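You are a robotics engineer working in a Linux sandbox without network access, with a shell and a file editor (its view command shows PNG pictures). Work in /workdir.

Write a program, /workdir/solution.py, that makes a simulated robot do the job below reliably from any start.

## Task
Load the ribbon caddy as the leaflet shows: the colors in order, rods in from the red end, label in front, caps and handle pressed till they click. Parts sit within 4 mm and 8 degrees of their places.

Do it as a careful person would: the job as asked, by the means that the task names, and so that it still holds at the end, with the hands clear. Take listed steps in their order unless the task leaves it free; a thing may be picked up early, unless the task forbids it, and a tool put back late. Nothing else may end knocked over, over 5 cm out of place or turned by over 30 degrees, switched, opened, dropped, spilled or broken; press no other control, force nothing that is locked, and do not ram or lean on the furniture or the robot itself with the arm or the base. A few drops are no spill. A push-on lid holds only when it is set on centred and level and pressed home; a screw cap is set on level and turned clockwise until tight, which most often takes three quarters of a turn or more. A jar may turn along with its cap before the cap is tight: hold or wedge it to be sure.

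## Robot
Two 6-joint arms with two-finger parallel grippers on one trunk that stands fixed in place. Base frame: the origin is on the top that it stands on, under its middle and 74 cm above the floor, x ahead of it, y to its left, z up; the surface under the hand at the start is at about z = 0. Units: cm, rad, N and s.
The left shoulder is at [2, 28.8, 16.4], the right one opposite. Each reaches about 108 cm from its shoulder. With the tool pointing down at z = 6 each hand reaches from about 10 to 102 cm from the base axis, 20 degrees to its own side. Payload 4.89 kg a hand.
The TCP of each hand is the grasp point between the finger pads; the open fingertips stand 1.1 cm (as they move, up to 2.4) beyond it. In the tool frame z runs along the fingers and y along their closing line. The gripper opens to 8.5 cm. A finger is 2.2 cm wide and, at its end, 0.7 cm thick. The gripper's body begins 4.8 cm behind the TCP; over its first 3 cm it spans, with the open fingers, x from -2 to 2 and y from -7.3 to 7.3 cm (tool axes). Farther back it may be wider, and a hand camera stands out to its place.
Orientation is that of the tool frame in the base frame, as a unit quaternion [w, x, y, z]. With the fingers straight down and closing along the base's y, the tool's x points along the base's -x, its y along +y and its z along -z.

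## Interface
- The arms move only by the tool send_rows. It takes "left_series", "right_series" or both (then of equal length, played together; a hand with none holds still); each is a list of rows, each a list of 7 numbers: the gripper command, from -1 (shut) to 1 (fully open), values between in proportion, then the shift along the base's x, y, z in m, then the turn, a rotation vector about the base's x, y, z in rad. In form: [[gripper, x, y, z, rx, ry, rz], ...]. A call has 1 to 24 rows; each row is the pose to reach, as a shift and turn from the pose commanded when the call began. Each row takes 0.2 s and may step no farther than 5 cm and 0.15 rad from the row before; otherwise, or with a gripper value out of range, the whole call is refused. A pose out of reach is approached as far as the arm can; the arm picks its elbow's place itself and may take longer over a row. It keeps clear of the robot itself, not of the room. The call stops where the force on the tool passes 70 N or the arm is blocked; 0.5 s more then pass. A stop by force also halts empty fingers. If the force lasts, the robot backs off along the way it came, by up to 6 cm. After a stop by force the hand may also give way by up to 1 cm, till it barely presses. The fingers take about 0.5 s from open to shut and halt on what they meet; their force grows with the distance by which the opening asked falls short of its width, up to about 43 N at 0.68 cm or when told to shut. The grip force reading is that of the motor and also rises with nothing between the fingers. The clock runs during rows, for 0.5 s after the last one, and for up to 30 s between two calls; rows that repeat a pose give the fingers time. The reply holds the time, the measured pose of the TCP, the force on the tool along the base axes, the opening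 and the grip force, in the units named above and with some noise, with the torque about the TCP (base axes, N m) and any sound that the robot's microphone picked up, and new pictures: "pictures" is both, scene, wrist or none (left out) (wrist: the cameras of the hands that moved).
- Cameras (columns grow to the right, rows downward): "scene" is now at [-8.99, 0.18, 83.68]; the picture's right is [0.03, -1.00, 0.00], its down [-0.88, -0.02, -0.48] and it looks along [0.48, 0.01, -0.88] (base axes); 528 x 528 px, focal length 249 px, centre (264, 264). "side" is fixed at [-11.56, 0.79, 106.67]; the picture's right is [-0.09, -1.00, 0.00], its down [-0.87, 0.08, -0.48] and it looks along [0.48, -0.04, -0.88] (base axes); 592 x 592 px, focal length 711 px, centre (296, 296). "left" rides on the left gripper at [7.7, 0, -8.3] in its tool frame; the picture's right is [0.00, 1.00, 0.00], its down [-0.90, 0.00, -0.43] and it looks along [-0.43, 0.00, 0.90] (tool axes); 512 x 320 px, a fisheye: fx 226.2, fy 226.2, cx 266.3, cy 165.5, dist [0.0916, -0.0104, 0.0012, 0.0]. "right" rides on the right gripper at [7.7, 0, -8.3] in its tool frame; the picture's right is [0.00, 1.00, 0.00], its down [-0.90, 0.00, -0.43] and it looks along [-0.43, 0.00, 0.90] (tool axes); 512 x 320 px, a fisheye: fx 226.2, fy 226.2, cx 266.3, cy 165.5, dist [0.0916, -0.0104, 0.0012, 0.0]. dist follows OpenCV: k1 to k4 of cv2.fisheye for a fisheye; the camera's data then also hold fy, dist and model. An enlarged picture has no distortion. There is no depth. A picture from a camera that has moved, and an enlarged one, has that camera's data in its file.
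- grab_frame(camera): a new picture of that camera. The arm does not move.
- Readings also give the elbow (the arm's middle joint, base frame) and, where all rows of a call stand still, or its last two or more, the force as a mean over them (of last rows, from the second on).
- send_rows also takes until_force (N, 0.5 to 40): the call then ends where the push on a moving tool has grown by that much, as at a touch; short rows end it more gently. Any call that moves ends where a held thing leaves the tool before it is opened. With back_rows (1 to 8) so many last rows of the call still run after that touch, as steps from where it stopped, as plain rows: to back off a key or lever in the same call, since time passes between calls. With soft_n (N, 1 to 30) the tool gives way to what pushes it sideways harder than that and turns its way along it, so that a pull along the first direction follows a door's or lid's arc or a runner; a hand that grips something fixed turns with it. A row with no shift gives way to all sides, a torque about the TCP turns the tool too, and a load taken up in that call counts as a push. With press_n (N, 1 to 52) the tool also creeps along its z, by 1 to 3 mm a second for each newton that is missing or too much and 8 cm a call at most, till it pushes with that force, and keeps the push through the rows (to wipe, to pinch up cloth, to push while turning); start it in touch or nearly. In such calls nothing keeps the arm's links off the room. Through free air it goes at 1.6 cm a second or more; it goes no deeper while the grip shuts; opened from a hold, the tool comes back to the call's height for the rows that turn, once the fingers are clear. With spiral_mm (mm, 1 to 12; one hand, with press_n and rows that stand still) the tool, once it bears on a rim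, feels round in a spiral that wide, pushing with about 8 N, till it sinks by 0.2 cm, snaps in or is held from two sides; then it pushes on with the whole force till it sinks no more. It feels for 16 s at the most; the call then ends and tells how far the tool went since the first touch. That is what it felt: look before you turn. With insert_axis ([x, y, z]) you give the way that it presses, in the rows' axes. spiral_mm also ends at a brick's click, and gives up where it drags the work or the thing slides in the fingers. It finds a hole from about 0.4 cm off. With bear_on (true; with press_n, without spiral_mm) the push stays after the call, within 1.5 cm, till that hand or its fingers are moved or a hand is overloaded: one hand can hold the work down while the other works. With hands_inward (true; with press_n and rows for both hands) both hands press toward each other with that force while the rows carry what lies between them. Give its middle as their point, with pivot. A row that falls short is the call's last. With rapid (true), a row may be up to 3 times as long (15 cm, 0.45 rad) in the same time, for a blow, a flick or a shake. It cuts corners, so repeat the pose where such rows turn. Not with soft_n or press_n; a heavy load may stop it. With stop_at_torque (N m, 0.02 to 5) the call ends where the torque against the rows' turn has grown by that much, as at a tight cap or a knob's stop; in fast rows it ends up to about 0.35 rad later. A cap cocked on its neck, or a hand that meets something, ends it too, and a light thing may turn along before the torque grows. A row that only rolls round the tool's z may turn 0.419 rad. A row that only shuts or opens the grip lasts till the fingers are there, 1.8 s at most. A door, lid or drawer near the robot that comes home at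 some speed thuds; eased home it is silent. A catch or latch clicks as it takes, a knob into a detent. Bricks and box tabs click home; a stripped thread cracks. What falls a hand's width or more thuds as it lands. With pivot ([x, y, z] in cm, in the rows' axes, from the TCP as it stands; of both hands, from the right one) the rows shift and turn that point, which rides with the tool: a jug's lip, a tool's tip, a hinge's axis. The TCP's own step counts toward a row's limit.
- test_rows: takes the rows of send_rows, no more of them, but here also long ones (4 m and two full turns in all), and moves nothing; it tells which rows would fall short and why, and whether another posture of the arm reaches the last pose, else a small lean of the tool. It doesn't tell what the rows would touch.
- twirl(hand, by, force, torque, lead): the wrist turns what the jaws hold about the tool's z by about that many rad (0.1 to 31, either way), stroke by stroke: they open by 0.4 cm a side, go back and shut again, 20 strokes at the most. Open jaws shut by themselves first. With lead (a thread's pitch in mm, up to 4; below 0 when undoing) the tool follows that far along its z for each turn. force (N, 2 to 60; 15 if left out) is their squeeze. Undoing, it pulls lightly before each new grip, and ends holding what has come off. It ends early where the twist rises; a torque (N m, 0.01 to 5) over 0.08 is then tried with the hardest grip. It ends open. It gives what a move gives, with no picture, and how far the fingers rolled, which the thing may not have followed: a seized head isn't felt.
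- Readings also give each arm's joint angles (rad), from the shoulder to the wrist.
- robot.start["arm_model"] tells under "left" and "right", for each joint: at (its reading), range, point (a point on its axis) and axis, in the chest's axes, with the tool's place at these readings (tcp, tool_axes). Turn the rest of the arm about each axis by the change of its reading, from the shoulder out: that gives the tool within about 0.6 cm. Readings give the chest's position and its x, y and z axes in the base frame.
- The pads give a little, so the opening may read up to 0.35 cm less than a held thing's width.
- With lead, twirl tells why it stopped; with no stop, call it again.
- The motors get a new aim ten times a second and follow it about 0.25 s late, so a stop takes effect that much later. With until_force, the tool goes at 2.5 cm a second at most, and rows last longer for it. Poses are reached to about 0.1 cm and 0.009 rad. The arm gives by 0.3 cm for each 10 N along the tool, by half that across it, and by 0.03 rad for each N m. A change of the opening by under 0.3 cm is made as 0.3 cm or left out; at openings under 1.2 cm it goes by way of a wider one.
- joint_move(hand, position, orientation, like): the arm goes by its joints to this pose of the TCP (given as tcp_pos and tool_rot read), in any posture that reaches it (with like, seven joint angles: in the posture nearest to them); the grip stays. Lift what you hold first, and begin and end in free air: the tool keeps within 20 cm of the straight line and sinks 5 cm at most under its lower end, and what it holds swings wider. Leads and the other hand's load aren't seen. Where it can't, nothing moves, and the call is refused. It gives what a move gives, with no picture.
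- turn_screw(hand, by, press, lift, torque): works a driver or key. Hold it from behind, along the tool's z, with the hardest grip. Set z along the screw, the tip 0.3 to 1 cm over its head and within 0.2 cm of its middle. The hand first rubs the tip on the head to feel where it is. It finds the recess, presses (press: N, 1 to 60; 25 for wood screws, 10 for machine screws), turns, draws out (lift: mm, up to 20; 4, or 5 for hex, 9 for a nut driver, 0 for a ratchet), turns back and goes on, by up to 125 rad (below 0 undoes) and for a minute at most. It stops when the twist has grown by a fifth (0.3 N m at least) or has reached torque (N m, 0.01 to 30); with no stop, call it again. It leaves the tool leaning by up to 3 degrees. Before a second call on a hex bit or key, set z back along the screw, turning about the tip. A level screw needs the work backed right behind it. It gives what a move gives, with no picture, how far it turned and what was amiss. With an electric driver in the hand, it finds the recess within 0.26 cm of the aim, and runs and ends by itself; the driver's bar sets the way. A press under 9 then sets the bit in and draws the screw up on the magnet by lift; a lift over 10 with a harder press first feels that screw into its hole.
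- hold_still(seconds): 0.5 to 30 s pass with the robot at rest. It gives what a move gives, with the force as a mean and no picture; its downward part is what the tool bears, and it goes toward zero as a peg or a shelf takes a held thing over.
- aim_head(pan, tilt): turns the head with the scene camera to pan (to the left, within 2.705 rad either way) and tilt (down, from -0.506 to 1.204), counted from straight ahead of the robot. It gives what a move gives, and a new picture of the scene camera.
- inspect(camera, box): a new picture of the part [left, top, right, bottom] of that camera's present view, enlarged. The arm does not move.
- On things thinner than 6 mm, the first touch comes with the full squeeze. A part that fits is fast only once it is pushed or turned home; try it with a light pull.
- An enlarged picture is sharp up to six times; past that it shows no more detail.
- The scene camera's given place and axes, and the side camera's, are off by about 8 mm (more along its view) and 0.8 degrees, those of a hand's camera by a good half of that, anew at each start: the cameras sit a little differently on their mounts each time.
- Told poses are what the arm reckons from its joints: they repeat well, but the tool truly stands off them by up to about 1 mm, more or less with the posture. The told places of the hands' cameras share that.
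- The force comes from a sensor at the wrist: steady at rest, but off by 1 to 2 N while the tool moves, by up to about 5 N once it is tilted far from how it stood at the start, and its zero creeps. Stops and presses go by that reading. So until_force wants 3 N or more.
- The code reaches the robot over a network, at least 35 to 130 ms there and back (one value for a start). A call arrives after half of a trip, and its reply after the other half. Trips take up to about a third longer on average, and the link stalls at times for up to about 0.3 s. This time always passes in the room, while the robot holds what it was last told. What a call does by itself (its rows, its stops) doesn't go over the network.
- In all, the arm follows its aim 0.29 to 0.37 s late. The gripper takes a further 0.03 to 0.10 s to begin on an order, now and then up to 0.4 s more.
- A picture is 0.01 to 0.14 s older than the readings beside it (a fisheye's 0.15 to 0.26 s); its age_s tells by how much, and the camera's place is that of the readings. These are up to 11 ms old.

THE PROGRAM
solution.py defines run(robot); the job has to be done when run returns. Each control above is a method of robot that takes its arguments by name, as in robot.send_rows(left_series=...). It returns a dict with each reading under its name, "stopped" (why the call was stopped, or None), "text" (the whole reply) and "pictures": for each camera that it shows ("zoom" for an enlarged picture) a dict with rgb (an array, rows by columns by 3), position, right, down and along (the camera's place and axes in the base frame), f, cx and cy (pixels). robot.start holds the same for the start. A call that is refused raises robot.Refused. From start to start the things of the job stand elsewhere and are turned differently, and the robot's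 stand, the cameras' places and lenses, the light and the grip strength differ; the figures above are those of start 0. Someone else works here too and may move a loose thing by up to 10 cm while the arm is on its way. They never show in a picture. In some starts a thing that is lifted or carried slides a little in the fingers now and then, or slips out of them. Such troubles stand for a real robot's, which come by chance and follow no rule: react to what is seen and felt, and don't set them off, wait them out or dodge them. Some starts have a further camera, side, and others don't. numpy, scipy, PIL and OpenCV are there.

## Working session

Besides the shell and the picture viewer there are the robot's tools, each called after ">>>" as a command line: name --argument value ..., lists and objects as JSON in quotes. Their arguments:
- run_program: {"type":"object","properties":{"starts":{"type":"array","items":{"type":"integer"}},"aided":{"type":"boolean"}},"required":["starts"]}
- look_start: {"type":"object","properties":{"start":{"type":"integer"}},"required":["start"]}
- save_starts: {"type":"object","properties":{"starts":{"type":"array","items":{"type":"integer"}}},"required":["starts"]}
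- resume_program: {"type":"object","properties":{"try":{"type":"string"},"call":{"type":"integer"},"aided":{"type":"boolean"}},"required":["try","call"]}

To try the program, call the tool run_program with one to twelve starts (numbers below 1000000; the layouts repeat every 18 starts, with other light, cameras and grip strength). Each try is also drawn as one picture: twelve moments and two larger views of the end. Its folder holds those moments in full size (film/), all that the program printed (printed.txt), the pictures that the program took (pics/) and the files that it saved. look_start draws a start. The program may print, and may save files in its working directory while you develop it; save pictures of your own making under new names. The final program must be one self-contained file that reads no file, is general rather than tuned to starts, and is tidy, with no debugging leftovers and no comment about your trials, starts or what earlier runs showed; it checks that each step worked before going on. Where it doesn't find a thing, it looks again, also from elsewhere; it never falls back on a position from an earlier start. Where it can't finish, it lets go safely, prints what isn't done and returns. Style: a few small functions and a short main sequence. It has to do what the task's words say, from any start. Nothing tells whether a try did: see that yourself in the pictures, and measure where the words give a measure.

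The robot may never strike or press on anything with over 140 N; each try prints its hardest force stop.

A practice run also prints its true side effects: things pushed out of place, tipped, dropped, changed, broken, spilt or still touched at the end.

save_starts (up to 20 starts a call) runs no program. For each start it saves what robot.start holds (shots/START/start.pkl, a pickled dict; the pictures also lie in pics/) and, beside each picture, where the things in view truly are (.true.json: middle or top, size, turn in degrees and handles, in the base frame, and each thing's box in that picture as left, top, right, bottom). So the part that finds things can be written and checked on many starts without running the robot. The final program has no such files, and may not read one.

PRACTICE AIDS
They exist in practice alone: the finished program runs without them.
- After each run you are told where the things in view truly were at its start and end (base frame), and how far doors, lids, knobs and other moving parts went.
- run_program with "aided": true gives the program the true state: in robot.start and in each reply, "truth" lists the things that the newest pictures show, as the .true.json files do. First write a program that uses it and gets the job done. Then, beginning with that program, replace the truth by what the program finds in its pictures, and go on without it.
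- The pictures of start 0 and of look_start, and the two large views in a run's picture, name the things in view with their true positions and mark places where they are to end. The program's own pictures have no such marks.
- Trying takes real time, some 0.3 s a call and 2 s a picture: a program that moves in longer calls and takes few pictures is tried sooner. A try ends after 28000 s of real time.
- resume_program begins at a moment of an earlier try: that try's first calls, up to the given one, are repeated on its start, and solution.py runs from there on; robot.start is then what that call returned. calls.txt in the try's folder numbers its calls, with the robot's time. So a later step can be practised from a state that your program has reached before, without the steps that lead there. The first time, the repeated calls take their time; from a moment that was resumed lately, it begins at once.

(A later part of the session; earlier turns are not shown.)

```bash
cd /workdir && sed -n 520,1080p solution.py
```

```text
class Arm:
    """An arm's chain of joints."""

    def __init__(self, model, chest):
        self.at, self.limits = np.array(model["at"]), np.transpose(model["range"])
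        self.points, self.axes = apply(chest, model["point"]), np.array(model["axis"]) @ chest[:3, :3].T
        self.tool = chest @ frame(np.transpose(model["tool_axes"]), model["tcp"])
        wrist = apply(self.tool, -WRIST * Z)
        self.offset = self.axes[1] @ (wrist - self.points[0])
        self.link = unit(np.cross(self.axes[1], self.tool[:3, 2])) @ (wrist - self.points[5])

    def stance(self, angles):
        """The tool's pose and the joints' points and axes at these angles."""
        pose, points, axes = SAME, [], []
        for point, axis, change in zip(self.points, self.axes, angles - self.at):
            points.append(apply(pose, point))
            axes.append(pose[:3, :3] @ axis)
            pose = pose @ twist([*point, *(axis * change)]) @ shift(-point)
        return pose @ self.tool, np.array(points), np.array(axes)

    def cramped(self, pose):
        """Whether this pose of the tool puts the wrist too close to the shoulder, or winds it by near half a turn."""
        wrist = apply(pose, -WRIST * Z) - self.points[0]
        if norm(wrist[:2]) < 18 or norm(rotvec(pose @ DOWN)) > 2.9:
            return True
        bearing = math.atan2(wrist[1], wrist[0]) + math.acos(self.offset / norm(wrist[:2]))
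        hinge = np.array([math.cos(bearing), math.sin(bearing), 0])
        return norm(np.cross(wrist - self.link * unit(np.cross(hinge, pose[:3, 2])), hinge)) < 15.4

    def sweep(self, angles, poses):
        """Where the elbow and the wrist pass as the tool follows these poses; None if it can't."""
        if any(self.cramped(pose) for pose in poses[2:]):
            return None
        passed = []
        for pose in poses:
            for _ in range(6):
                tool, points, axes = self.stance(angles)
                miss = np.r_[(pose - tool)[:3, 3] / 30, rotvec(pose @ inv(tool))]
                if norm(miss) < 0.01:
                    break
                rates = np.hstack([np.cross(axes, tool[:3, 3] - points) / 30, axes]).T
                angles = np.clip(angles + np.linalg.lstsq(rates, miss, rcond=0.02)[0], *(0.98 * self.limits))
            else:
                return None
            passed.append([points[3] + axes[3] * (axes[3] @ (points[1] - points[3])), *points[3:6]])
        return np.array(passed)


class Camera:
    """One of the robot's cameras, with the correction that its told pose needs and the colour that it gives white."""

    def __init__(self, bench, name):
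        self.bench, self.name, self.correction, self.white = bench, name, SAME, 1
        self.first = bench.robot.start["pictures"][name]

    def told_pose(self):
        return camera_pose(self.first)

    def look(self, point, span, blockers=()):
        """An enlarged view that takes in span cm around a point."""
        local, lens = apply(inv(self.told_pose() @ self.correction), point), self.first
        off_axis, aside = math.radians(angle(local, Z)), unit(local[:2] + 1e-9)
        radius = off_axis * (1 + lens["dist"][0] * off_axis ** 2) if "dist" in lens else math.tan(off_axis)
        size = np.array(lens["rgb"].shape[1::-1])
        half = int(np.clip(lens["f"] * math.atan(span / 2 / norm(local)), size[0] / 12, size[1] / 2))
        x, y = np.clip([lens["cx"], lens["cy"]] + lens["f"] * radius * aside, half, size - half).astype(int).tolist()
        reply = self.bench.call("inspect", camera=self.name, box=[x - half, y - half, x + half, y + half])
        picture = reply["pictures"]["zoom"]
        blockers = [solid for hand in self.bench.hands for solid in hand.solids()] + list(blockers)
        return View(picture["rgb"], camera_pose(picture) @ self.correction, picture["f"],
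                    (picture["cx"] - 0.5, picture["cy"] - 0.5), blockers, self.white)


class Hand(Camera):
    """An arm with its gripper and camera.

    Side is 1 for the left one and -1 for the right one. The hub is a place where the hand can turn freely.
    """

    def __init__(self, bench, name, side):
        super().__init__(bench, name)
        self.side, self.hub, self.width, self.caddy = side, np.array([40, 17 * side, 14]), FULL_OPENING, None
        self.load, self.grip, self.held_width, self.picked_at = None, SAME, 0, None
        chest = frame(np.transpose(bench.readings["chest axes"]), bench.readings["chest position"])
        self.arm = Arm(bench.readings["arm_model"][name], chest)
        self.mount = inv(self.pose) @ camera_pose(self.first)

    def reading(self, name):
        return self.bench.readings[f"{self.name}_{name}"]

    @property
    def pose(self):
        return frame(Rotation.from_quat(np.roll(self.reading("tool_rot"), -1)).as_matrix(), self.reading("tcp_pos"))

    def told_pose(self):
        return self.pose @ self.mount

    def solids(self):
        return moved(gripper(self.reading("opening")), self.pose)

    def bulk(self, width):
        """Points all over the hand and what it holds, in the tool's frame."""
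        return skin(gripper(width) + (moved(self.load.kind.shape.solids, self.grip) if self.load else []))

    def series(self, poses):
        here, turned, rows = self.pose, np.zeros(3), []
        for pose in poses:
            short = rotvec(pose @ inv(here))
            turned = short if norm(short - turned) < np.pi else short - 2 * np.pi * unit(short)
            rows.append([2 * self.width / FULL_OPENING - 1, *((pose - here)[:3, 3] / 100).tolist(), *turned.tolist()])
        return {f"{self.name}_series": rows}

    def reaches(self, route, solids):
        """Whether the arm can follow a route and keep its joints off these solids and the robot."""
        joints = self.arm.sweep(np.array(self.reading("joint angles")), [self.pose, *steps([self.pose, *route], 4)])
        if joints is None:
            return False
        gaps = clearance(solids, joints)
        if (gaps < np.minimum(JOINT_RADII, gaps[0] - 0.3)).any():
            return False
        rows = self.series(steps([self.pose, *route], 25, 0.7))
        return "fall short" not in self.bench.call("test_rows", **rows)["text"]

    def move(self, *route, stride=3.5, **options):
        """Follows the route, resting briefly at each corner. With until_force it tells whether it ended at a touch."""
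        poses = steps([self.pose, *np.repeat(route, 2, axis=0)], stride)
        for index in range(0, len(poses), 21):
            batch = poses[index:index + 21]
            stopped = self.bench.call("send_rows", **self.series(batch), **options)["stopped"]
            if stopped and "as much as was asked" in stopped:
                return True
            if stopped or apart(self.pose, batch[-1]) > 1:
                self.check_hold()
                raise Trouble(f"the {self.name} hand was stopped: {stopped or 'it fell short'}")
        return False

    def fingers(self, width, **options):
        self.width = width
        self.bench.call("send_rows", **self.series([self.pose]), **options)
        return self.reading("opening")

    def back_off(self, distance):
        self.move(self.pose @ shift(-distance * Z))

    def lift(self, distance):
        self.move(shift(distance * Z) @ self.pose)

    def push(self, goal, force=4):
        """Moves toward a goal until it meets this force; gives the distance that is left."""
        way = unit((goal - self.pose)[:3, 3])
        self.move(goal, stride=0.5, until_force=force)
        return (goal - self.pose)[:3, 3] @ way

    def wiggle_down(self, force, spiral):
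        """Feels for an opening in a spiral this many mm wide, and pushes down into it with this force."""
        self.bench.call("send_rows", **self.series([self.pose] * 3), press_n=force, spiral_mm=spiral,
                        insert_axis=[0, 0, -1])

    def grasp(self, part, pose, width, **options):
        """Shuts on a part that is this wide and lies at this pose."""
        before = self.width
        if not max(width - 0.45, width / 2) < self.fingers(0, **options) < width + 0.4:
            self.fingers(before)
            raise Trouble(f"the {self.name} hand missed the {part.name}")
        self.load, self.grip, self.held_width, part.pose = part, inv(self.pose) @ pose, width, None
        self.grip[1, 3], self.picked_at, part.kind = 0, self.pose, part.kinds[-1]

    def check_hold(self):
        """Feels whether the load is still between the fingers; if not, notes where to look for it."""
        if self.load and self.fingers(0) < self.held_width / 2:
            self.load.place, self.load = (self.pose @ self.grip)[:3, 3], None
            self.fingers(3)

    def release(self, opening):
        part, self.load = self.load, None
        part.pose = self.pose @ self.grip
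        part.place = apply(part.pose, part.kind.shape.middle)
        self.fingers(opening)

    def put_down(self):
        """Lowers the load until it bears on something, and leaves it there."""
        self.push(placed(self.pose, [*self.pose[:2, 3], -1]))
        self.release(self.held_width + 1.2)
        self.lift(6)

    def viewpoint(self, point, axes, distance):
        """The tool's pose with these axes from which the camera sees a point clear of the fingers."""
        sight = self.mount[:3, 3] + distance * unit(Z - 0.23 * X)
        return placed(axes, point - axes[:3, :3] @ sight)


# ---------------------------------------------------------------- telling the parts apart

# Rests are the families of poses in which a kind is sought, in a plane at the height top, and slants the yaws and
# leans from which it is looked for. From each of a family's best matches, its variants are fitted as freely as spread
# allows; a fit counts from the least quality on.
Kind = namedtuple("Kind", "shape identify variants rests top span spread matches long least fit slants",
                  defaults=(6, False, 0.45, fit, [(0, 0)]))

# Each ribbon's colour as a share of the white of its reel's hub.
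RIBBONS = {"black": (0.38, 0.39, 0.43), "yellow": (1.0, 0.92, 0.44), "green": (0.49, 0.75, 0.55),
           "blue": (0.47, 0.69, 1.0), "purple": (0.65, 0.52, 0.88), "brown": (0.62, 0.5, 0.45),
           "orange": (1.02, 0.67, 0.46), "red": (0.89, 0.4, 0.49), "pink": (1.05, 0.78, 0.92),
           "white": (1.05, 1.07, 1.12)}


def is_pale(colour):
    return colour[2] / colour[0] > 0.8


def is_wood(colour):
    return (colour[..., 1] > 0.66 * colour[..., 0]) & (colour[..., 2] < 0.8 * colour[..., 0])


def name_reel(view, pose):
    face = math.copysign(0.9, apply(inv(pose), view.pose[:3, 3])[2])
    band, hub, bore = (view.colour(apply(pose, ring(radius, face))) for radius in (1.75, 1.03, 0.4))
    misses = {colour: norm(np.log(band / hub / shares)) for colour, shares in RIBBONS.items()}
    colour = min(misses, key=misses.get)
    return misses[colour] < 0.25 and is_pale(hub) and bore[2] < 0.8 * hub[2] and f"{colour} reel"


def shows_hole(view, face):
    core, rim = (view.colour(apply(face, ring(radius, 0))) for radius in (0.2, 0.7))
    return core[2] < 0.8 * rim[2] or fit(HOLE, [view], face, [0.1, 0.1, 0.001, 0.001, 0.001, 0.001]).quality > 0.5


def name_cap(view, pose):
    level, facing = placed(SAME, pose[:3, 3]), unit(apply(inv(pose), view.pose[:3, 3]))[2]
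    top, ground = view.colour(apply(level, ring(0.6, 0.7))), view.colour(apply(level, ring(2, -0.5)))
    right_height = is_wood(ground) if pose[2, 3] < MAT_TOP + 0.5 else is_pale(ground)
    right_way = abs(facing) < 0.3 or shows_hole(view, pose @ shift(np.sign(facing) * 0.8 * Z)) == (facing < 0)
    return is_pale(top) and top[2] > 1.25 * ground[2] and right_height and right_way and "cap"


def name_rod(view, pose):
    head, shaft = view.colour(apply(pose, ring(0.3, 0))), view.colour(apply(pose, np.linspace(2 * Z, 20 * Z)))
    return head[1] < 0.64 * head[0] and is_wood(shaft) and "rod"


def name_handle(view, pose):
    top = pointing(pose[:3, 1], np.cross(Z, pose[:3, 1]), pose[:3, 3] + 0.55 * Z)
    strips = [np.linspace([x, 0, 0], [x, 0, end]) for x in (-0.42, 0.42) for end in (-8, 8)]
    return pose[2, 3] > 0.48 and all(is_wood(view.colour(apply(top, strip))) for strip in strips) and "handle"


def name_label(view, pose):
    def across(y, z):
        return view.colour(apply(pose, np.linspace([-0.5, y, z], [0.5, y, z])))

    ends = [across(3.15 * side, -0.8) / across(4.6 * side, -2) for side in (-1, 1)]
    woody = [end[0] > 1.1 and end[2] < 0.91 * end[0] for end in ends if np.isfinite(end[0])]
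    top = view.colour(apply(pose, np.linspace([0, -2.5, 1.7], [0, 2.5, 1.7])))
    free = clearance(view.blockers, pose[:3, 3]) > 1
    return top[2] > max(0.6, 0.93 * top[0]) and free and any(woody) and all(woody) and "label"


def name_loose_label(view, pose):
    foot = view.colour(apply(pose, np.linspace([0, -2.3, -1.25], [0, 2.3, -1.25])))
    return not (is_wood(foot) and pose[2, 2] > 0.97) and "label"


def spun(pose, period, pitch):
    return [turn(Z, degrees) @ pose for degrees in np.arange(0, period, pitch)]


def lying(*poses):
    """These poses, given for the bare table, there and on the mat."""
    return [shift(height * Z) @ pose for pose in poses for height in (MAT_TOP, 0)]


def nudged(pose, _eye):
    return [pose @ shift(nudge * X) for nudge in (0, -0.5, 0.5)]


def flipped(pose, _eye):
    return [pose, pose @ turn(X, 180)]


def propped(pose, eye):
    """Poses that look much alike from the eye, with the far end lifted more and more."""
    return [pointing(pose[:3, 2], eye - pose[:3, 3], pose[:3, 3]) @ turn(Y, degrees) for degrees in range(0, 36, 7)]


REELS = Kind(REEL, name_reel, nudged, [lying(shift(0.9 * Z)) + spun(shift(1.5 * Z) @ turn(X, 14), 360, 45)],
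             top=2.5, span=14, spread=[0.5, 0.5, 0.4, 0.15, 0.15, 0.001])
CAPS = Kind(CAP, name_cap, flipped,
            [[rest] for rest in lying(shift(0.8 * Z))] + [spun(rest, 180, 15) for rest in lying(shift(Z) @ ALONG_ROW)],
            top=2.2, span=10, spread=[0.5, 0.5, 0.05, 0.01, 0.01, 0.1], matches=4)
RODS = Kind(ROD, name_rod, propped,
            [spun(rest @ ALONG_ROW @ shift(-10 * Z), 360, 3)
             for rest in (shift(2.4 * Z), *lying(shift(0.72 * Z) @ turn(X, -1.6)))],
            top=2.4, span=30, spread=[0.5, 0.5, 0.5, 0.06, 0.06, 0.03], matches=3, long=True)
HANDLES = Kind(HANDLE, name_handle, nudged,
               [spun(rest, 180, 3) for rest in lying(shift(0.7 * Z), shift(0.8 * Z) @ turn(Y, 90))],
               top=2.2, span=28, spread=[0.3, 0.5, 0.3, 0.01, 0.003, 0.02], matches=2, long=True)
LABELS = Kind(STANDING_LABEL, name_label, nudged, [spun(shift(2.8 * Z), 180, 6)],
              top=3.5, span=14, spread=[0.5, 0.5, 0.1, 0.01, 0.02, 0.05], least=0.52)
LOOSE_LABELS = Kind(LABEL, name_loose_label, flipped,
                    [spun(shift(z * Z) @ turn(Y, tilt) @ turn(X, roll), 360, 6)
                     for z, tilt, roll in ((0.7, 90, 0), (1.7, 65, 0), (3.6, 27, 0), (3.3, 0, 0), (3.5, 0, 25))],
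                    top=2.5, span=14, spread=[0.5, 0.5, 0.7, 0.15, 0.15, 0.1], matches=2, fit=fit_print,
                    slants=[(0, 20), (40, 33), (90, 20), (0, 0)])


class Part:
    """A part of the kit. It is seen as one of its kinds; the last of them is the bare part.

    Its pose is None while it is held or lost; place is where to look for it first.
    """

    def __init__(self, name, *kinds):
        self.name, self.kinds, self.kind, self.pose, self.place = name, kinds, kinds[0], None, None
        self.seated, self.tries, self.failed_grips, self.upside_down = False, 0, [], False


def sightings(views, kind, centre, radius, matches):
    """The names and poses of the parts of a kind that lie within radius of a point, the clearest first."""
    view, eye, origin = views[0], views[0].pose[:3, 3], shift([*centre[:2], 0])
    scale = np.clip(1.5 * norm(eye - centre) / view.focal, 0.04, 0.1)
    roughs = []
    for rests in kind.rests:
        found = scan(kind.shape, view, [origin @ rest for rest in rests], radius, scale, origin @ shift(kind.top * Z))
        shown = (pose for pose, quality in found
                 if quality > 0.35 and view.shows(apply(pose, [0 * Z, kind.shape.middle])).any())
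        roughs += itertools.islice(shown, matches)
    fits = [kind.fit(kind.shape, views, start, kind.spread, axes=SAME)
            for rough in roughs for start in kind.variants(rough, eye)]
    seen = []
    for pose, quality in sorted(fits, key=lambda one: -one.quality):
        ray = eye + np.linspace(0.7, 1.3)[:, None] * (apply(pose, kind.shape.middle) - eye)
        if quality > kind.least and all(gap(moved(kind.shape.solids, other), ray) > 0.6 for _, other in seen):
            name = kind.identify(view, pose)
            seen += [(name, pose)] if name else []
    return seen


# ---------------------------------------------------------------- the workplace

class Bench:
    """The robot and what it knows of the things before it."""

    def __init__(self, robot):
        self.robot, self.readings = robot, dict(robot.start)
        self.left, self.right = self.hands = Hand(self, "left", 1), Hand(self, "right", -1)
        self.head = Camera(self, "scene")
        self.caddy, self.fixtures, self.clicks = None, [], 0
        self.reels = [Part(f"{colour} reel", REELS) for colour in BACK_ROW + FRONT_ROW]
        self.rods, self.caps = [Part("rod", RODS) for _ in range(2)], [Part("cap", CAPS) for _ in range(2)]
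        self.handle, self.label = Part("handle", HANDLES), Part("label", LABELS, LOOSE_LABELS)
        self.parts = [*self.reels, *self.rods, *self.caps, self.handle, self.label]

    def call(self, control, **arguments):
        try:
            reply = getattr(self.robot, control)(**arguments)
        except self.robot.Refused as refusal:
            raise Trouble(f"{control} was refused: {refusal}") from refusal
        self.readings.update(reply)
        self.clicks += "snap" in (reply.get("heard") or "")
        return reply

    def other(self, hand):
        return self.left if hand is self.right else self.right

    def holder(self, part):
        return next((hand for hand in self.hands if hand.load is part), None)

    def scenery(self):
        """The solids of the caddy, of what sits in it and of the things behind it."""
        seated = [solid for part in self.parts if part.seated for solid in moved(part.kind.shape.solids, part.pose)]
        return moved(CADDY.solids + self.fixtures, self.caddy) + seated

    def obstacles(self, hand, ignore=None):
        solids = [MAST, *self.other(hand).solids(), *self.scenery()]
        for part in self.parts:
            if part.pose is not None and not part.seated and part is not ignore:
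                solids += moved(part.kind.shape.solids, part.pose)
        return solids

    def gaps(self, hand, poses, ignore=None):
        """The gap between the hand and the things around it at each of these poses."""
        bulk, solids = hand.bulk(max(hand.width, hand.reading("opening"))), self.obstacles(hand, ignore)
        floor = np.where(bulk[:, 2] < -4, MAT_TOP, -1.5)
        return (min(gap(solids, points), (points[:, 2] - floor).min()) for points in (apply(p, bulk) for p in poses))

    def room(self, hand, pose):
        return min(self.gaps(hand, [pose]))

    def route(self, hand, goal, *onward):
        """The lowest way through free air to a goal from which the onward poses are in reach, or None.

        Near its ends a way may be as tight as they are; elsewhere it keeps 2 cm off everything.
        """
        here = hand.pose
        if any(hand.arm.cramped(pose) for pose in steps([goal, goal, *onward], 4)):
            return None
        ends = [(end[:2, 3], self.room(hand, end) - 0.1) for end in (here, goal)]
        for turns in ([], [here, goal], [here, DOWN, goal]):
            stops = [here, *(placed(axes, hand.hub) for axes in turns), goal]
            for height in (7, 12, 17, 23, 30):
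                route = [raised(stop, height) for stop in stops] + [goal]
                poses = steps([here, *route], 2)
                needs = (min(2, *(room + 0.2 * norm(pose[:2, 3] - spot) for spot, room in ends)) for pose in poses)
                if (all(room > need for room, need in zip(self.gaps(hand, poses), needs))
                        and hand.reaches([*route, *onward], self.obstacles(hand))):
                    return route
        return None

    def travel(self, hand, *goals, margin=0.1, onward=0 * Z):
        """Takes the hand to the first of these goals that is free and from which it can shift onward."""
        for goal in goals:
            route = self.room(hand, goal) > margin and self.route(hand, goal, shift(onward) @ goal)
            if route:
                hand.move(*route)
                return goal
        raise NoWay(f"the {hand.name} hand finds no free way")

    def park(self, hand):
        self.travel(hand, *(self.caddy @ placed(DOWN, [x, y * hand.side, 24]) for x, y in ((8, 35), (12, 30))))

    def regard(self, hand, point, distance, span, blockers, slant=(0, 0)):
        """Moves a hand's camera over a point, if it can with this yaw and lean, and takes a view of it."""
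        slants = [slant, *itertools.product((0, 45, -45, 90, -90), (0, -20, 20))]
        poses = [hand.viewpoint(point, attitude(-yaw * hand.side, lean), distance) for yaw, lean in slants]
        self.travel(hand, *poses, margin=2)
        return hand.look(point, span, blockers)


def upright(pose):
    return pointing(Z, pose[:3, 0], [*pose[:2, 3], 0])


def sight_caddy(view, guess, radius):
    """The caddy's pose as one view shows it."""
    turns = range(-30, 31, 3) if radius > 10 else (-2, 0, 2)
    poses = [guess @ shift(z * Z) @ turn(Z, degrees) for degrees in turns for z in (-1.2, -0.6, 0, 0.6, 1.2)]
    rough = next(scan(CADDY, view, poses, radius, 0.2, guess @ shift(5 * Z))).pose
    return best(fit(CADDY, [view], rough @ shift(nudge), [1, 1, 1, 0.02, 0.02, 0.02], (10, 6, 4, 3, 2))
                for nudge in (0 * X, 0.6 * X, -0.6 * X, 0.7 * Z, -0.7 * Z))


def find_caddy(bench):
    """Finds the caddy roughly with the head's camera, and the leaflet and the wall behind it."""
    for middle, span in (([33, 0, 3], 70), ([33, 20, 3], 70), ([33, -20, 3], 70)):
        seen = sight_caddy(bench.head.look(middle, span), shift([*middle[:2], 0]), 25)
        if seen.quality > 0.5:
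            break
    else:
        raise Trouble("the caddy is not in sight")
    guess = seen.pose @ shift(14.7 * X) @ turn(Y, 30)
    view = bench.head.look(apply(guess, 12 * Z), 75)
    rough = next(scan(LEAFLET, view, [guess], 15, 0.25, guess @ shift(15 * Z) @ turn(Y, -90))).pose
    leaflet = fit(LEAFLET, [view], rough, [1, 1, 0.5, 0.01, 0.02, 0.03], (10, 6, 4, 3)).pose
    bench.caddy = upright(seen.pose)
    bench.fixtures = WALLS + moved(LEAFLET.solids, inv(seen.pose) @ leaflet)


def solve_mount(views, caddy):
    """The correction to a camera's pose and the caddy's pose that suit these views of it."""
    traces = []
    for view in views:
        seen = sight_caddy(view, caddy, 6)
        if seen.quality > 0.62:
            caddy = upright(seen.pose)
            traces.append((view, *view.trace(CADDY, inv(view.pose) @ seen.pose)[:2]))
    spread = np.array([0.5, 0.5, 0.5, 0.01, 0.01, 0.01, 3, 3, 0.05, 0.001, 0.001, 0.1])

    def relative(x, view):
        return inv(view.pose @ twist(x[:6])) @ caddy @ twist(x[6:])

    def cost(x):
        misses = [view.project(apply(relative(x * spread, view), points)) - pixels for view, points, pixels in traces]
        return np.concatenate([x, *(0.15 * miss.ravel() for miss in misses)])

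    rough = least_squares(cost, np.zeros(12)).x * spread
    fine, quality = refine(CADDY, views, lambda x, view: relative(rough + x, view), 0.3 * spread, (4, 3, 2))
    return twist((rough + fine)[:6]), Fit(caddy @ twist((rough + fine)[6:]), quality)


def calibrate(bench, hand):
    """Views the caddy from several sides; finds the hand camera's correction and white, and the caddy's pose."""
    middle, views = apply(bench.caddy, 4 * Z), []
    for distance in (30, 27, 33):
        for yaw, lean, aside in ((0, -10, 10), (0, -10, -10), (0, 10, 0), (90, 25, 0), (-90, 0, 0)):
            with contextlib.suppress(NoWay):
                axes = attitude(-yaw * hand.side, lean)
                bench.travel(hand, hand.viewpoint(middle + aside * hand.side * Y, axes, distance))
                views.append(hand.look(middle, 30))
        correction, seen = solve_mount(views, bench.caddy)
        if seen.quality > 0.55:
            hand.correction, hand.caddy, bench.caddy = correction, seen.pose, seen.pose
            wall = apply(seen.pose @ shift([0, WALL_OUT - 0.5, WALL_TOP]), np.linspace(-6.5 * X, 6.5 * X))
            hand.white = np.nanmedian([view.colour(apply(view.pose @ inv(view.pose @ correction), wall))
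                                       for view in views], axis=0)
            return
    raise Trouble(f"the {hand.name} camera does not see the caddy well")


def refit_caddy(view, guess):
    """The caddy's pose near a guess, given that it can only slide and turn on the mat."""
    return fit(CADDY, [view], guess, [0.5, 0.5, 0.001, 0.0001, 0.0001, 0.03], (10, 6, 4, 3, 2))


def caddy_moved(hand):
    seen = refit_caddy(hand.look(apply(hand.caddy, 4 * Z), 30), hand.caddy)
    return seen.quality < 0.3 or apart(seen.pose, hand.caddy) > 0.25


def relocate(bench, hand):
    """Finds the caddy again, since it slides when it is pushed."""
    for radius in (4, 12, 20):
        view = bench.regard(hand, apply(bench.caddy, 4 * Z), 26 + radius / 2, 26 + radius, [])
        seen = refit_caddy(view, hand.caddy)
        if seen.quality < 0.6:
            rough = upright(inv(hand.caddy) @ sight_caddy(view, hand.caddy, radius).pose)
            seen = best([seen, refit_caddy(view, hand.caddy @ rough)])
        if seen.quality > 0.5:
            break
    else:
        raise Trouble("the caddy is not clear")
    motion = seen.pose @ inv(hand.caddy)
    bench.fixtures = moved(bench.fixtures, inv(motion @ bench.caddy) @ bench.caddy)
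    for owner in (bench, *bench.hands):
        owner.caddy = motion @ owner.caddy
    for part in bench.parts:
        if part.seated:
            part.pose = motion @ part.pose


# ---------------------------------------------------------------- finding and taking parts

# A makeshift grip serves only to lay a part down in a better way. In a skimming one the fingertips stay on the mat.
Grip = namedtuple("Grip", "pose width opening makeshift skimming", defaults=(False, False))
STANDOFF = 7

# Places around the caddy that cover the mat, and those that cover the table beyond it.
NEAR_TILES = [(9, 18), (9, 35), (-11, 35), (-11, 18), (9, -18), (9, -35), (-11, -35), (-11, -18), (-12, 0), (10, 0)]
FAR_TILES = [(24, 32), (24, -32), (9, 50), (-8, 50), (9, -50), (-8, -50), (-26, 18), (-26, -18)]


def nearer_hand(bench, point):
    return bench.left if apply(inv(bench.caddy), point)[1] > 3 else bench.right


def note(bench, kind, seen):
    """Enters one view's sightings: each is a known part seen again, a missing one or one that was moved."""
    loose = [part for part in bench.parts if not part.seated and not bench.holder(part)]
    for name, pose in seen:
        alike = [part for part in loose if part.name == name]
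        if alike:
            part = min(alike, key=lambda part: 2 if part.pose is None else apart(part.pose, pose))
            part.kind, part.pose, part.place = kind, pose, apply(pose, kind.shape.middle)
            loose.remove(part)


def survey(bench, point, kinds, slant=(0, 0)):
    """Looks down at the table around a point and notes the parts of these kinds. Long ones take two views."""
    hand = nearer_hand(bench, point)
    views = [bench.regard(hand, point, 32 - slant[1] / 3, 34, bench.scenery(), slant)]
    if kinds[0].long:
```

```bash
cd /workdir && sed -n 1080,1440p solution.py
```

```text
    if kinds[0].long:
        bench.travel(hand, *(shift([x, y, 0]) @ hand.pose for x in (10, -10) for y in (-4, 4)), margin=2)
        views.append(hand.look(point, 34, bench.scenery()))
    for kind in kinds:
        note(bench, kind, sightings(views, kind, point, 12, kind.matches))


def search(bench, part):
    """Looks for a part until it is found, beginning where it is likeliest."""
    part.pose, tiles = None, [apply(bench.caddy, [x, y, 2]) for x, y in NEAR_TILES + FAR_TILES]
    if part.place is not None:
        tiles = [np.array([*part.place[:2], 2]), *sorted(tiles, key=lambda tile: norm(tile - part.place))]
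    for tile, slant in itertools.product(tiles, part.kinds[-1].slants):
        with contextlib.suppress(NoWay):
            survey(bench, tile, part.kinds, slant)
        if part.pose is not None:
            return
    raise Trouble(f"the {part.name} is nowhere to be seen")


def examine(bench, hand, part):
    """Takes a close look at a part, unless the caddy hides it; tells whether it still lies where it was last seen."""
    middle = apply(part.pose, part.kind.shape.middle)
    if hidden(bench.scenery(), middle[None], hand.told_pose()[:3, 3])[0]:
        return True
    view = hand.look(middle, part.kind.span, bench.scenery())
    if part.kind.long:  # It is measured from farther off, where both its ends show.
        seen = [(part.kind.identify(view, part.pose), part.pose)]
    else:
        seen = sightings([view], part.kind, middle, 1.7, 1)
    part.pose, part.place = next((pose for name, pose in seen if name == part.name), None), middle
    return part.pose is not None


def approach(bench, hands, part, grips):
    """Brings one of these hands before a part, open, for the best of the grips that is free and in reach."""
    choices = []
    for hand in hands:
        for grip in grips(hand, part.pose):
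            before, hand.width = grip.pose @ shift(-STANDOFF * Z), grip.opening
            room = min(bench.gaps(hand, steps([before, grip.pose], 2), part))
            failed = any(norm(grip.pose - pose) < 0.6 for pose in part.failed_grips)
            drawbacks = failed, room < 0.1, hand is not hands[0], grip.makeshift, room < 0.4, room < 0.8
            choices += [(drawbacks, hand, grip, before)] if room > -0.3 else []
    for _, hand, grip, before in sorted(choices, key=lambda choice: choice[0]):
        hand.width = grip.opening
        route = bench.route(hand, before, grip.pose, raised(grip.pose, 12), placed(grip.pose, hand.hub))
        if route:
            hand.move(*route)
            return hand, grip
    part.pose = None
    raise NoWay(f"there is no free way to grip the {part.name}")


def take(bench, part, grips, preferred=None):
    """Finds a part, grips it in one of the given ways and lifts it; gives the hand that holds it."""
    if bench.holder(part):
        return bench.holder(part)
    for _ in range(3):
        if part.pose is None or part.kind.long:
            search(bench, part)
        first = preferred or nearer_hand(bench, part.pose[:3, 3])
        taker, grip = approach(bench, [first, bench.other(first)], part, grips)
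        if examine(bench, taker, part):
            break
        part.failed_grips.append(grip.pose)
    else:
        raise Trouble(f"the {part.name} is not clear from close by")
    _, grip = approach(bench, [taker], part, grips)
    probe = fingertip(grip.width) - fingertip(grip.opening) + 0.1
    try:
        short = taker.push(grip.pose @ shift(probe * Z), 5)
        if short > 0.6:
            raise Trouble(f"the {taker.name} hand met something on its way to the {part.name}")
        if grip.skimming:
            taker.grasp(part, part.pose, grip.width, press_n=3)
        else:
            taker.back_off(probe + np.clip(short, 0, 0.15))
            taker.grasp(part, part.pose, grip.width)
    except Trouble:
        part.pose = None
        part.failed_grips.append(grip.pose)
        taker.back_off(STANDOFF)
        raise
    taker.lift(5)
    return taker


def set_down(bench, hand, elsewhere=False):
    """Puts what a hand holds back where it lay, or elsewhere on the mat, in the attitude in which it lay."""
    middle = apply(hand.picked_at @ hand.grip, hand.load.kind.shape.middle)
    spots = [apply(bench.caddy, [x, y * hand.side, 0]) for y in (24, 19, 28) for x in (9, 4, -2, -8)]
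    poses = [shift((spot - middle) * (1, 1, 0)) @ hand.picked_at for spot in [middle, *spots][elsewhere:]]
    starts = (shift(3 * Z) @ pose for pose in poses if bench.room(hand, pose) > 1.2 * elsewhere)
    bench.travel(hand, *starts, onward=-3 * Z)
    hand.put_down()


def lay_down(bench, hand, *attitudes):
    """Puts what a hand holds on a free spot of the mat, with the tool in the first of these attitudes that fits."""
    for axes in attitudes:
        hand.picked_at = shift((MAT_TOP + 1) * Z) @ axes @ shift(-hand.grip[:3, 3])
        with contextlib.suppress(NoWay):
            set_down(bench, hand, elsewhere=True)
            break
    else:
        raise NoWay(f"there is no room to lay the {hand.load.name} down")
    bench.park(hand)


@contextlib.contextmanager
def or_put_back(bench, hand):
    """Where the enclosed steps go wrong, sets down what the hand holds, so that it is gripped anew."""
    try:
        yield
    except Trouble:
        hand.check_hold()
        if hand.load:
            set_down(bench, hand)
        raise


def pass_on(bench, giver, grip):
    """Lets the other hand take a held part with this grip; gives that hand."""
    taker = bench.other(giver)
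    taker.width = grip.opening
    bench.travel(taker, grip.pose @ shift(-5 * Z), onward=5 * grip.pose[:3, 2])
    try:
        if taker.push(grip.pose, 6) > 0.4:
            raise Trouble(f"the {taker.name} hand met something on its way to the {giver.load.name}")
        taker.grasp(giver.load, giver.pose @ giver.grip, grip.width)
    except Trouble:
        taker.back_off(5)
        raise
    giver.load = None
    giver.fingers(giver.held_width + 1.8)
    giver.back_off(8)
    return taker


def check_load(hand, roll=0.03):
    """Looks at what a hand holds and corrects where it sits between the fingers."""
    kind, guess = hand.load.kind, hand.pose @ hand.grip
    view = hand.look(guess[:3, 3], kind.span * 0.7)
    plane = pointing(view.pose[:3, 3] - guess[:3, 3], hand.pose[:3, 0], guess[:3, 3])
    pivot = placed(hand.pose, guess[:3, 3])
    poses = [shift(depth * plane[:3, 2]) @ pivot @ turn(Y, degrees) @ inv(pivot) @ guess
             for depth in (-0.8, -0.4, 0, 0.4, 0.8) for degrees in range(-24, 25, 6)]
    slid = best(kind.fit(kind.shape, [view], start, [0.4, 0.1, 0.4, roll, 0.1, 0.03], axes=hand.pose)
                for start in (guess, next(scan(kind.shape, view, poses, 1.5, 0.05, plane)).pose))
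    stayed = best(kind.fit(kind.shape, [view], shift(nudge * hand.pose[:3, 1]) @ guess,
                           [0.1, 0.1, 0.1, roll, 0.02, 0.02], (4, 3, 2), hand.pose) for nudge in (0, -0.1, 0.1))
    seen = slid if slid.quality > stayed.quality + 0.1 else stayed
    if seen.quality < 0.3:
        raise Trouble(f"the {hand.load.name} is not clear in the {hand.name} hand")
    hand.grip = inv(hand.pose) @ seen.pose


def hand_over(bench, giver, normal, thickness, depth):
    """Passes a flat part that is held by its edges to the other hand, which takes it by its faces; gives that hand.

    The taker comes from the side opposite the giver's camera and reaches depth beyond the part's middle.
    """
    def site():
        across = giver.grip[:3, :3] @ normal
        return pointing(across * np.sign(across[2]), X, giver.grip[:3, 3])

    lean = math.degrees(rotvec(site())[1])
    meetings = [bench.caddy @ shift([x, y * giver.side, z + lean / 7]) @ attitude(-90 * giver.side, 45 - lean / 2)
                for y in (22, 17) for x in (2, 6) for z in (12, 15, 18)]
    poses = [meeting @ inv(site()) for meeting in meetings]
    try:
        bench.travel(giver, *poses, margin=2, onward=-8 * poses[0][:3, 2])
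    except NoWay:
        set_down(bench, giver, elsewhere=True)
        raise
    check_load(giver)
    meeting = giver.pose @ site()
    faces = pointing(meeting[:3, 0], -giver.side * meeting[:3, 1], meeting[:3, 3])
    return pass_on(bench, giver, Grip(pinch(faces, 0, thickness, depth), thickness, thickness + 1.8))


def around(pitch, rings):
    """Offsets in a plane that cover it evenly, the smallest first."""
    marks = range(-rings, rings + 1)
    spots = [pitch * np.array([a + b / 2, b * 0.866, 0]) for a in marks for b in marks if abs(a + b) <= rings]
    return sorted(spots, key=lambda spot: (round(norm(spot), 2), math.atan2(spot[1], spot[0])))


def feel_in(hand, goals, way, slack, force, retreat):
    """Pushes toward each goal in turn, until the hand gets within slack of one. Way is in the tool's axes."""
    for goal in goals:
        left = way @ (inv(hand.pose) @ goal)[:3, 3]
        hand.move(hand.pose @ shift(-retreat * way), goal @ shift(-(left + retreat) * way))
        if hand.push(goal @ shift(slack * way), force) < 2 * slack:
            return
    raise Trouble(f"the {hand.load.name} does not go in")


def press(bench, ways, limit):
    """Presses with each hand of ways along its way, up to a click or this force, and eases off again."""
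    def step(distance):
        series = [hand.series([shift(distance * way) @ hand.pose] * 2) for hand, way in ways.items()]
        bench.call("send_rows", **dict(pair for one in series for pair in one.items()))
        return np.mean([-way @ hand.reading("wrist_force") for hand, way in ways.items()])

    clicks, rest = bench.clicks, step(0)
    for _ in range(18):
        force = step(0.12) - rest
        if bench.clicks > clicks or force > limit:
            break
    step(-0.025 * force)


def check_seat(hand, part, shape, seat):
    """Looks whether a part that was let go sits in its place. One that doesn't counts as lost."""
    for _ in range(3):
        view = hand.look(seat[:3, 3], part.kind.span, moved(CADDY.solids, hand.caddy))
        for nudge in around(0.2, 2):
            pose, quality = fit(shape, [view], shift(nudge) @ seat, [0.15, 0.15, 0.15, 0.04, 0.04, 0.001], (4, 3, 2))
            if apart(pose, seat) < 0.8 and quality > 0.45:
                part.pose, part.seated = seat, True
                return
        hand.back_off(3)
    part.pose, part.place = None, seat[:3, 3]
    raise Trouble(f"the {part.name} is not seen in its place")


# ---------------------------------------------------------------- reels

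def rim_grips(hand, pose):
    """The ways to take a lying reel by its rim, the handiest first."""
    way_in = -pose[:3, 2] * np.sign(pose[2, 2])
    choices = [(yaw, lean) for yaw in range(-135, 136, 15) for lean in (0, 15, 30, 45)]
    for yaw, lean in sorted(choices, key=lambda choice: abs(choice[0] - 75) + 12 * choice[1]):
        site = pointing(way_in, attitude(-yaw * hand.side, 0)[:3, 0], pose[:3, 3])
        yield Grip(pinch(site, lean, 5, 0.6), 5, 6.6)


def seat_reel(bench, reel):
    index = bench.reels.index(reel)
    seat = shift([ROW_X if index < 5 else -ROW_X, (index % 5 - 2) * POCKET_PITCH, ROD_Z])
    hand = take(bench, reel, rim_grips)
    if hand.held_width > 3:
        hand = hand_over(bench, hand, Z, 1.8, -1.0)

    def goal(aside=0):
        return hand.caddy @ shift(aside * Y) @ seat @ DOWN @ shift(-hand.grip[:3, 3] * (1, 0, 1))

    bench.travel(hand, shift(6 * Z) @ goal())
    if caddy_moved(hand):
        relocate(bench, hand)
        bench.travel(hand, shift(6 * Z) @ goal())
    check_load(hand)
    hand.move(shift(6 * Z) @ goal(), shift(2.5 * Z) @ goal())
    try:
        asides = (0, -0.08, 0.08, -0.16, 0.16, -0.28, 0.28, 0)
        feel_in(hand, [shift(0.25 * Z) @ goal(aside) for aside in asides], Z, 0.65, 4, 0.4)
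        hand.release(2.5)
    finally:
        hand.lift(6)
    check_seat(hand, reel, REEL, hand.caddy @ seat @ ALONG_ROW)


# ---------------------------------------------------------------- rods

def rod_grips(hand, pose):
    """The ways to take a rod: by its head, so that the right hand's camera looks along it, or else by its shaft."""
    depth = np.clip(pose[2, 3] - MAT_TOP - 0.15, 0.85, 1.4)
    rolls = (0, -10, 10, -20, 20, -26, 26) if depth > 1.2 else (0, -10, 10)
    for roll in rolls if hand.side < 0 and abs(pose[2, 2]) < 0.14 else ():
        site = pointing(-Z, -pose[:3, 2], apply(pose, -0.85 * Z)) @ turn(X, roll)
        yield Grip(pinch(site, 25 - abs(roll) / 7, 2, depth - abs(roll) / 60), 2, 2.9)
    for roll, station, end in itertools.product((0, -15, 15), (5, 8, 11, 14, 3, 18), (-1, 1)):
        across = unit(np.cross(Z, pose[:3, 2]))
        site = pointing(np.cross(across, pose[:3, 2]), end * pose[:3, 2], apply(pose, station * Z))
        yield Grip(pinch(site @ turn(X, roll), 0, 0.8, 0.6), 0.8, 1.8, True)


def take_rod(bench, rod):
    """Takes a rod by its head with the right hand. One that can't be had so first goes to a free spot."""
    for _ in range(4):
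        hand = take(bench, rod, rod_grips, bench.right)
        if hand.held_width > 1:
            hand.grip = pointing(hand.grip[:3, 2], -Y, hand.grip[:3, 3])
            return
        lay_down(bench, hand, attitude(-90 * np.sign(hand.grip[0, 2]), 0))
    raise Trouble("a rod does not lie right")


def on_row(caddy, row, y):
    """Poses on a row's axis with their z along it, rolled more and more away from the robot."""
    origin = caddy @ shift([ROW_X * (1 - 2 * row), y, ROD_Z])
    return [origin @ ALONG_ROW @ turn(Z, roll) for roll in (0, 12, 24, 36)]


def brace(bench, hand, row, y, opening):
    """Sets the fingers' ends against one end of the caddy, to take a push that comes from the other end."""
    touch = inv(ALONG_ROW) @ attitude(-90 * hand.side, 45) @ shift([1.1, 0, -fingertip(opening)])
    hand.width, inward = opening, -2.5 * hand.side * hand.caddy[:3, 1]
    starts = [spot @ touch for spot in on_row(hand.caddy, row, (y + 2.5) * hand.side)]
    hand.push(shift(inward) @ bench.travel(hand, *starts, onward=1.4 * inward), 3)


def sight_rod(hand):
    """Looks along the held rod and corrects where it sits in the hand; gives the caddy's pose in the same view."""
    rod = hand.pose @ hand.grip
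    view = hand.look(apply(rod, 6 * Z), 12)
    caddy = fit(CADDY, [view], hand.caddy, [0.2, 0.001, 0.2, 0.0001, 0.0001, 0.0001]).pose
    head = locate(ROD_HEAD, view, rod, 1, depth=0.2)
    view.blockers = []
    tip = locate(ROD_END, view, head.pose @ shift(ROD_TIP * Z), 3)
    if min(head.quality, tip.quality) < 0.4:
        raise Trouble("the rod is not clear in the hand")
    seen = pointing((tip.pose - head.pose)[:3, 3], -hand.pose[:3, 1], head.pose[:3, 3])
    hand.grip = inv(hand.pose) @ seen
    return caddy


def sight_tip(hand, hole):
    """Looks in through the white wall's hole; gives how far off its axis the rod's even end face stands."""
    view = hand.look(hole[:3, 3], 3)
    hole = locate(HOLE, view, hole, 1).pose
    spots = np.insert(np.stack(np.meshgrid(*[np.arange(-0.45, 0.46, 0.015)] * 2), -1), 2, 0, axis=2)
    pixels = view.pixels(apply(hole @ shift(-1.5 * Z), spots)).astype(np.float32)
    patch = cv2.remap(view.smooth, pixels[..., 0], pixels[..., 1], cv2.INTER_LINEAR)
    mean, square = (cv2.blur(patch ** power, (9, 9)) for power in (1, 2))
    evenness = is_wood(mean ** 2 / view.white) * (norm(spots, axis=2) < 0.42) / ((square - mean ** 2).sum(2) + 3) ** 2
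    return hole[:3, :3] @ np.average(spots.reshape(-1, 3), 0, evenness.ravel() + 1e-12)


def thread(hand, watcher, seat, far_hole):
    """Passes the held rod through the red wall, the reels and the white wall, steering by the other camera."""
    to_tool, way, pivot = inv(hand.grip), hand.grip[:3, 2], seat @ shift((HEAD_HALF + 0.5) * Z)

    def steered(rod, aside):
        """The rod's pose, turned about the red hole so that its tip moves aside."""
        return pivot @ twist([0, 0, 0, *np.cross(Z, aside) / 18]) @ inv(pivot) @ rod

    feel_in(hand, [seat @ shift(aside - 19.6 * Z) @ to_tool for aside in around(0.25, 2)], way, 0.3, 4, 0.7)
    feel_in(hand, [steered(seat, aside) @ shift(-3 * Z) @ to_tool for aside in around(0.4, 1)], way, 0.3, 6, 0.7)
    for look in range(20):
        offset = sight_tip(watcher, far_hole) @ seat[:3, :3]
        if norm(offset) > 0.12 and look % 4 < 3:
            hand.move(steered(hand.pose @ hand.grip, -offset) @ to_tool)
            continue
        before = hand.pose
        if hand.push(before @ shift(2.9 * way), 6) < 0.7:
            return
        hand.move(before)
    raise Trouble("the rod does not go through the white wall")


def seat_rod(bench, rod):
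    hand, helper, row = bench.right, bench.left, sum(other.seated for other in bench.rods)
    relocate(bench, hand)
    take_rod(bench, rod)
    starts = [spot @ inv(hand.grip) for spot in on_row(shift(-1.2 * Z) @ hand.caddy, row, ROD_HOME - 23)]
    bench.travel(hand, *starts, onward=23 * hand.caddy[:3, 1])
    brace(bench, helper, row, WALL_OUT + 0.05, 3)
    with or_put_back(bench, hand):
```

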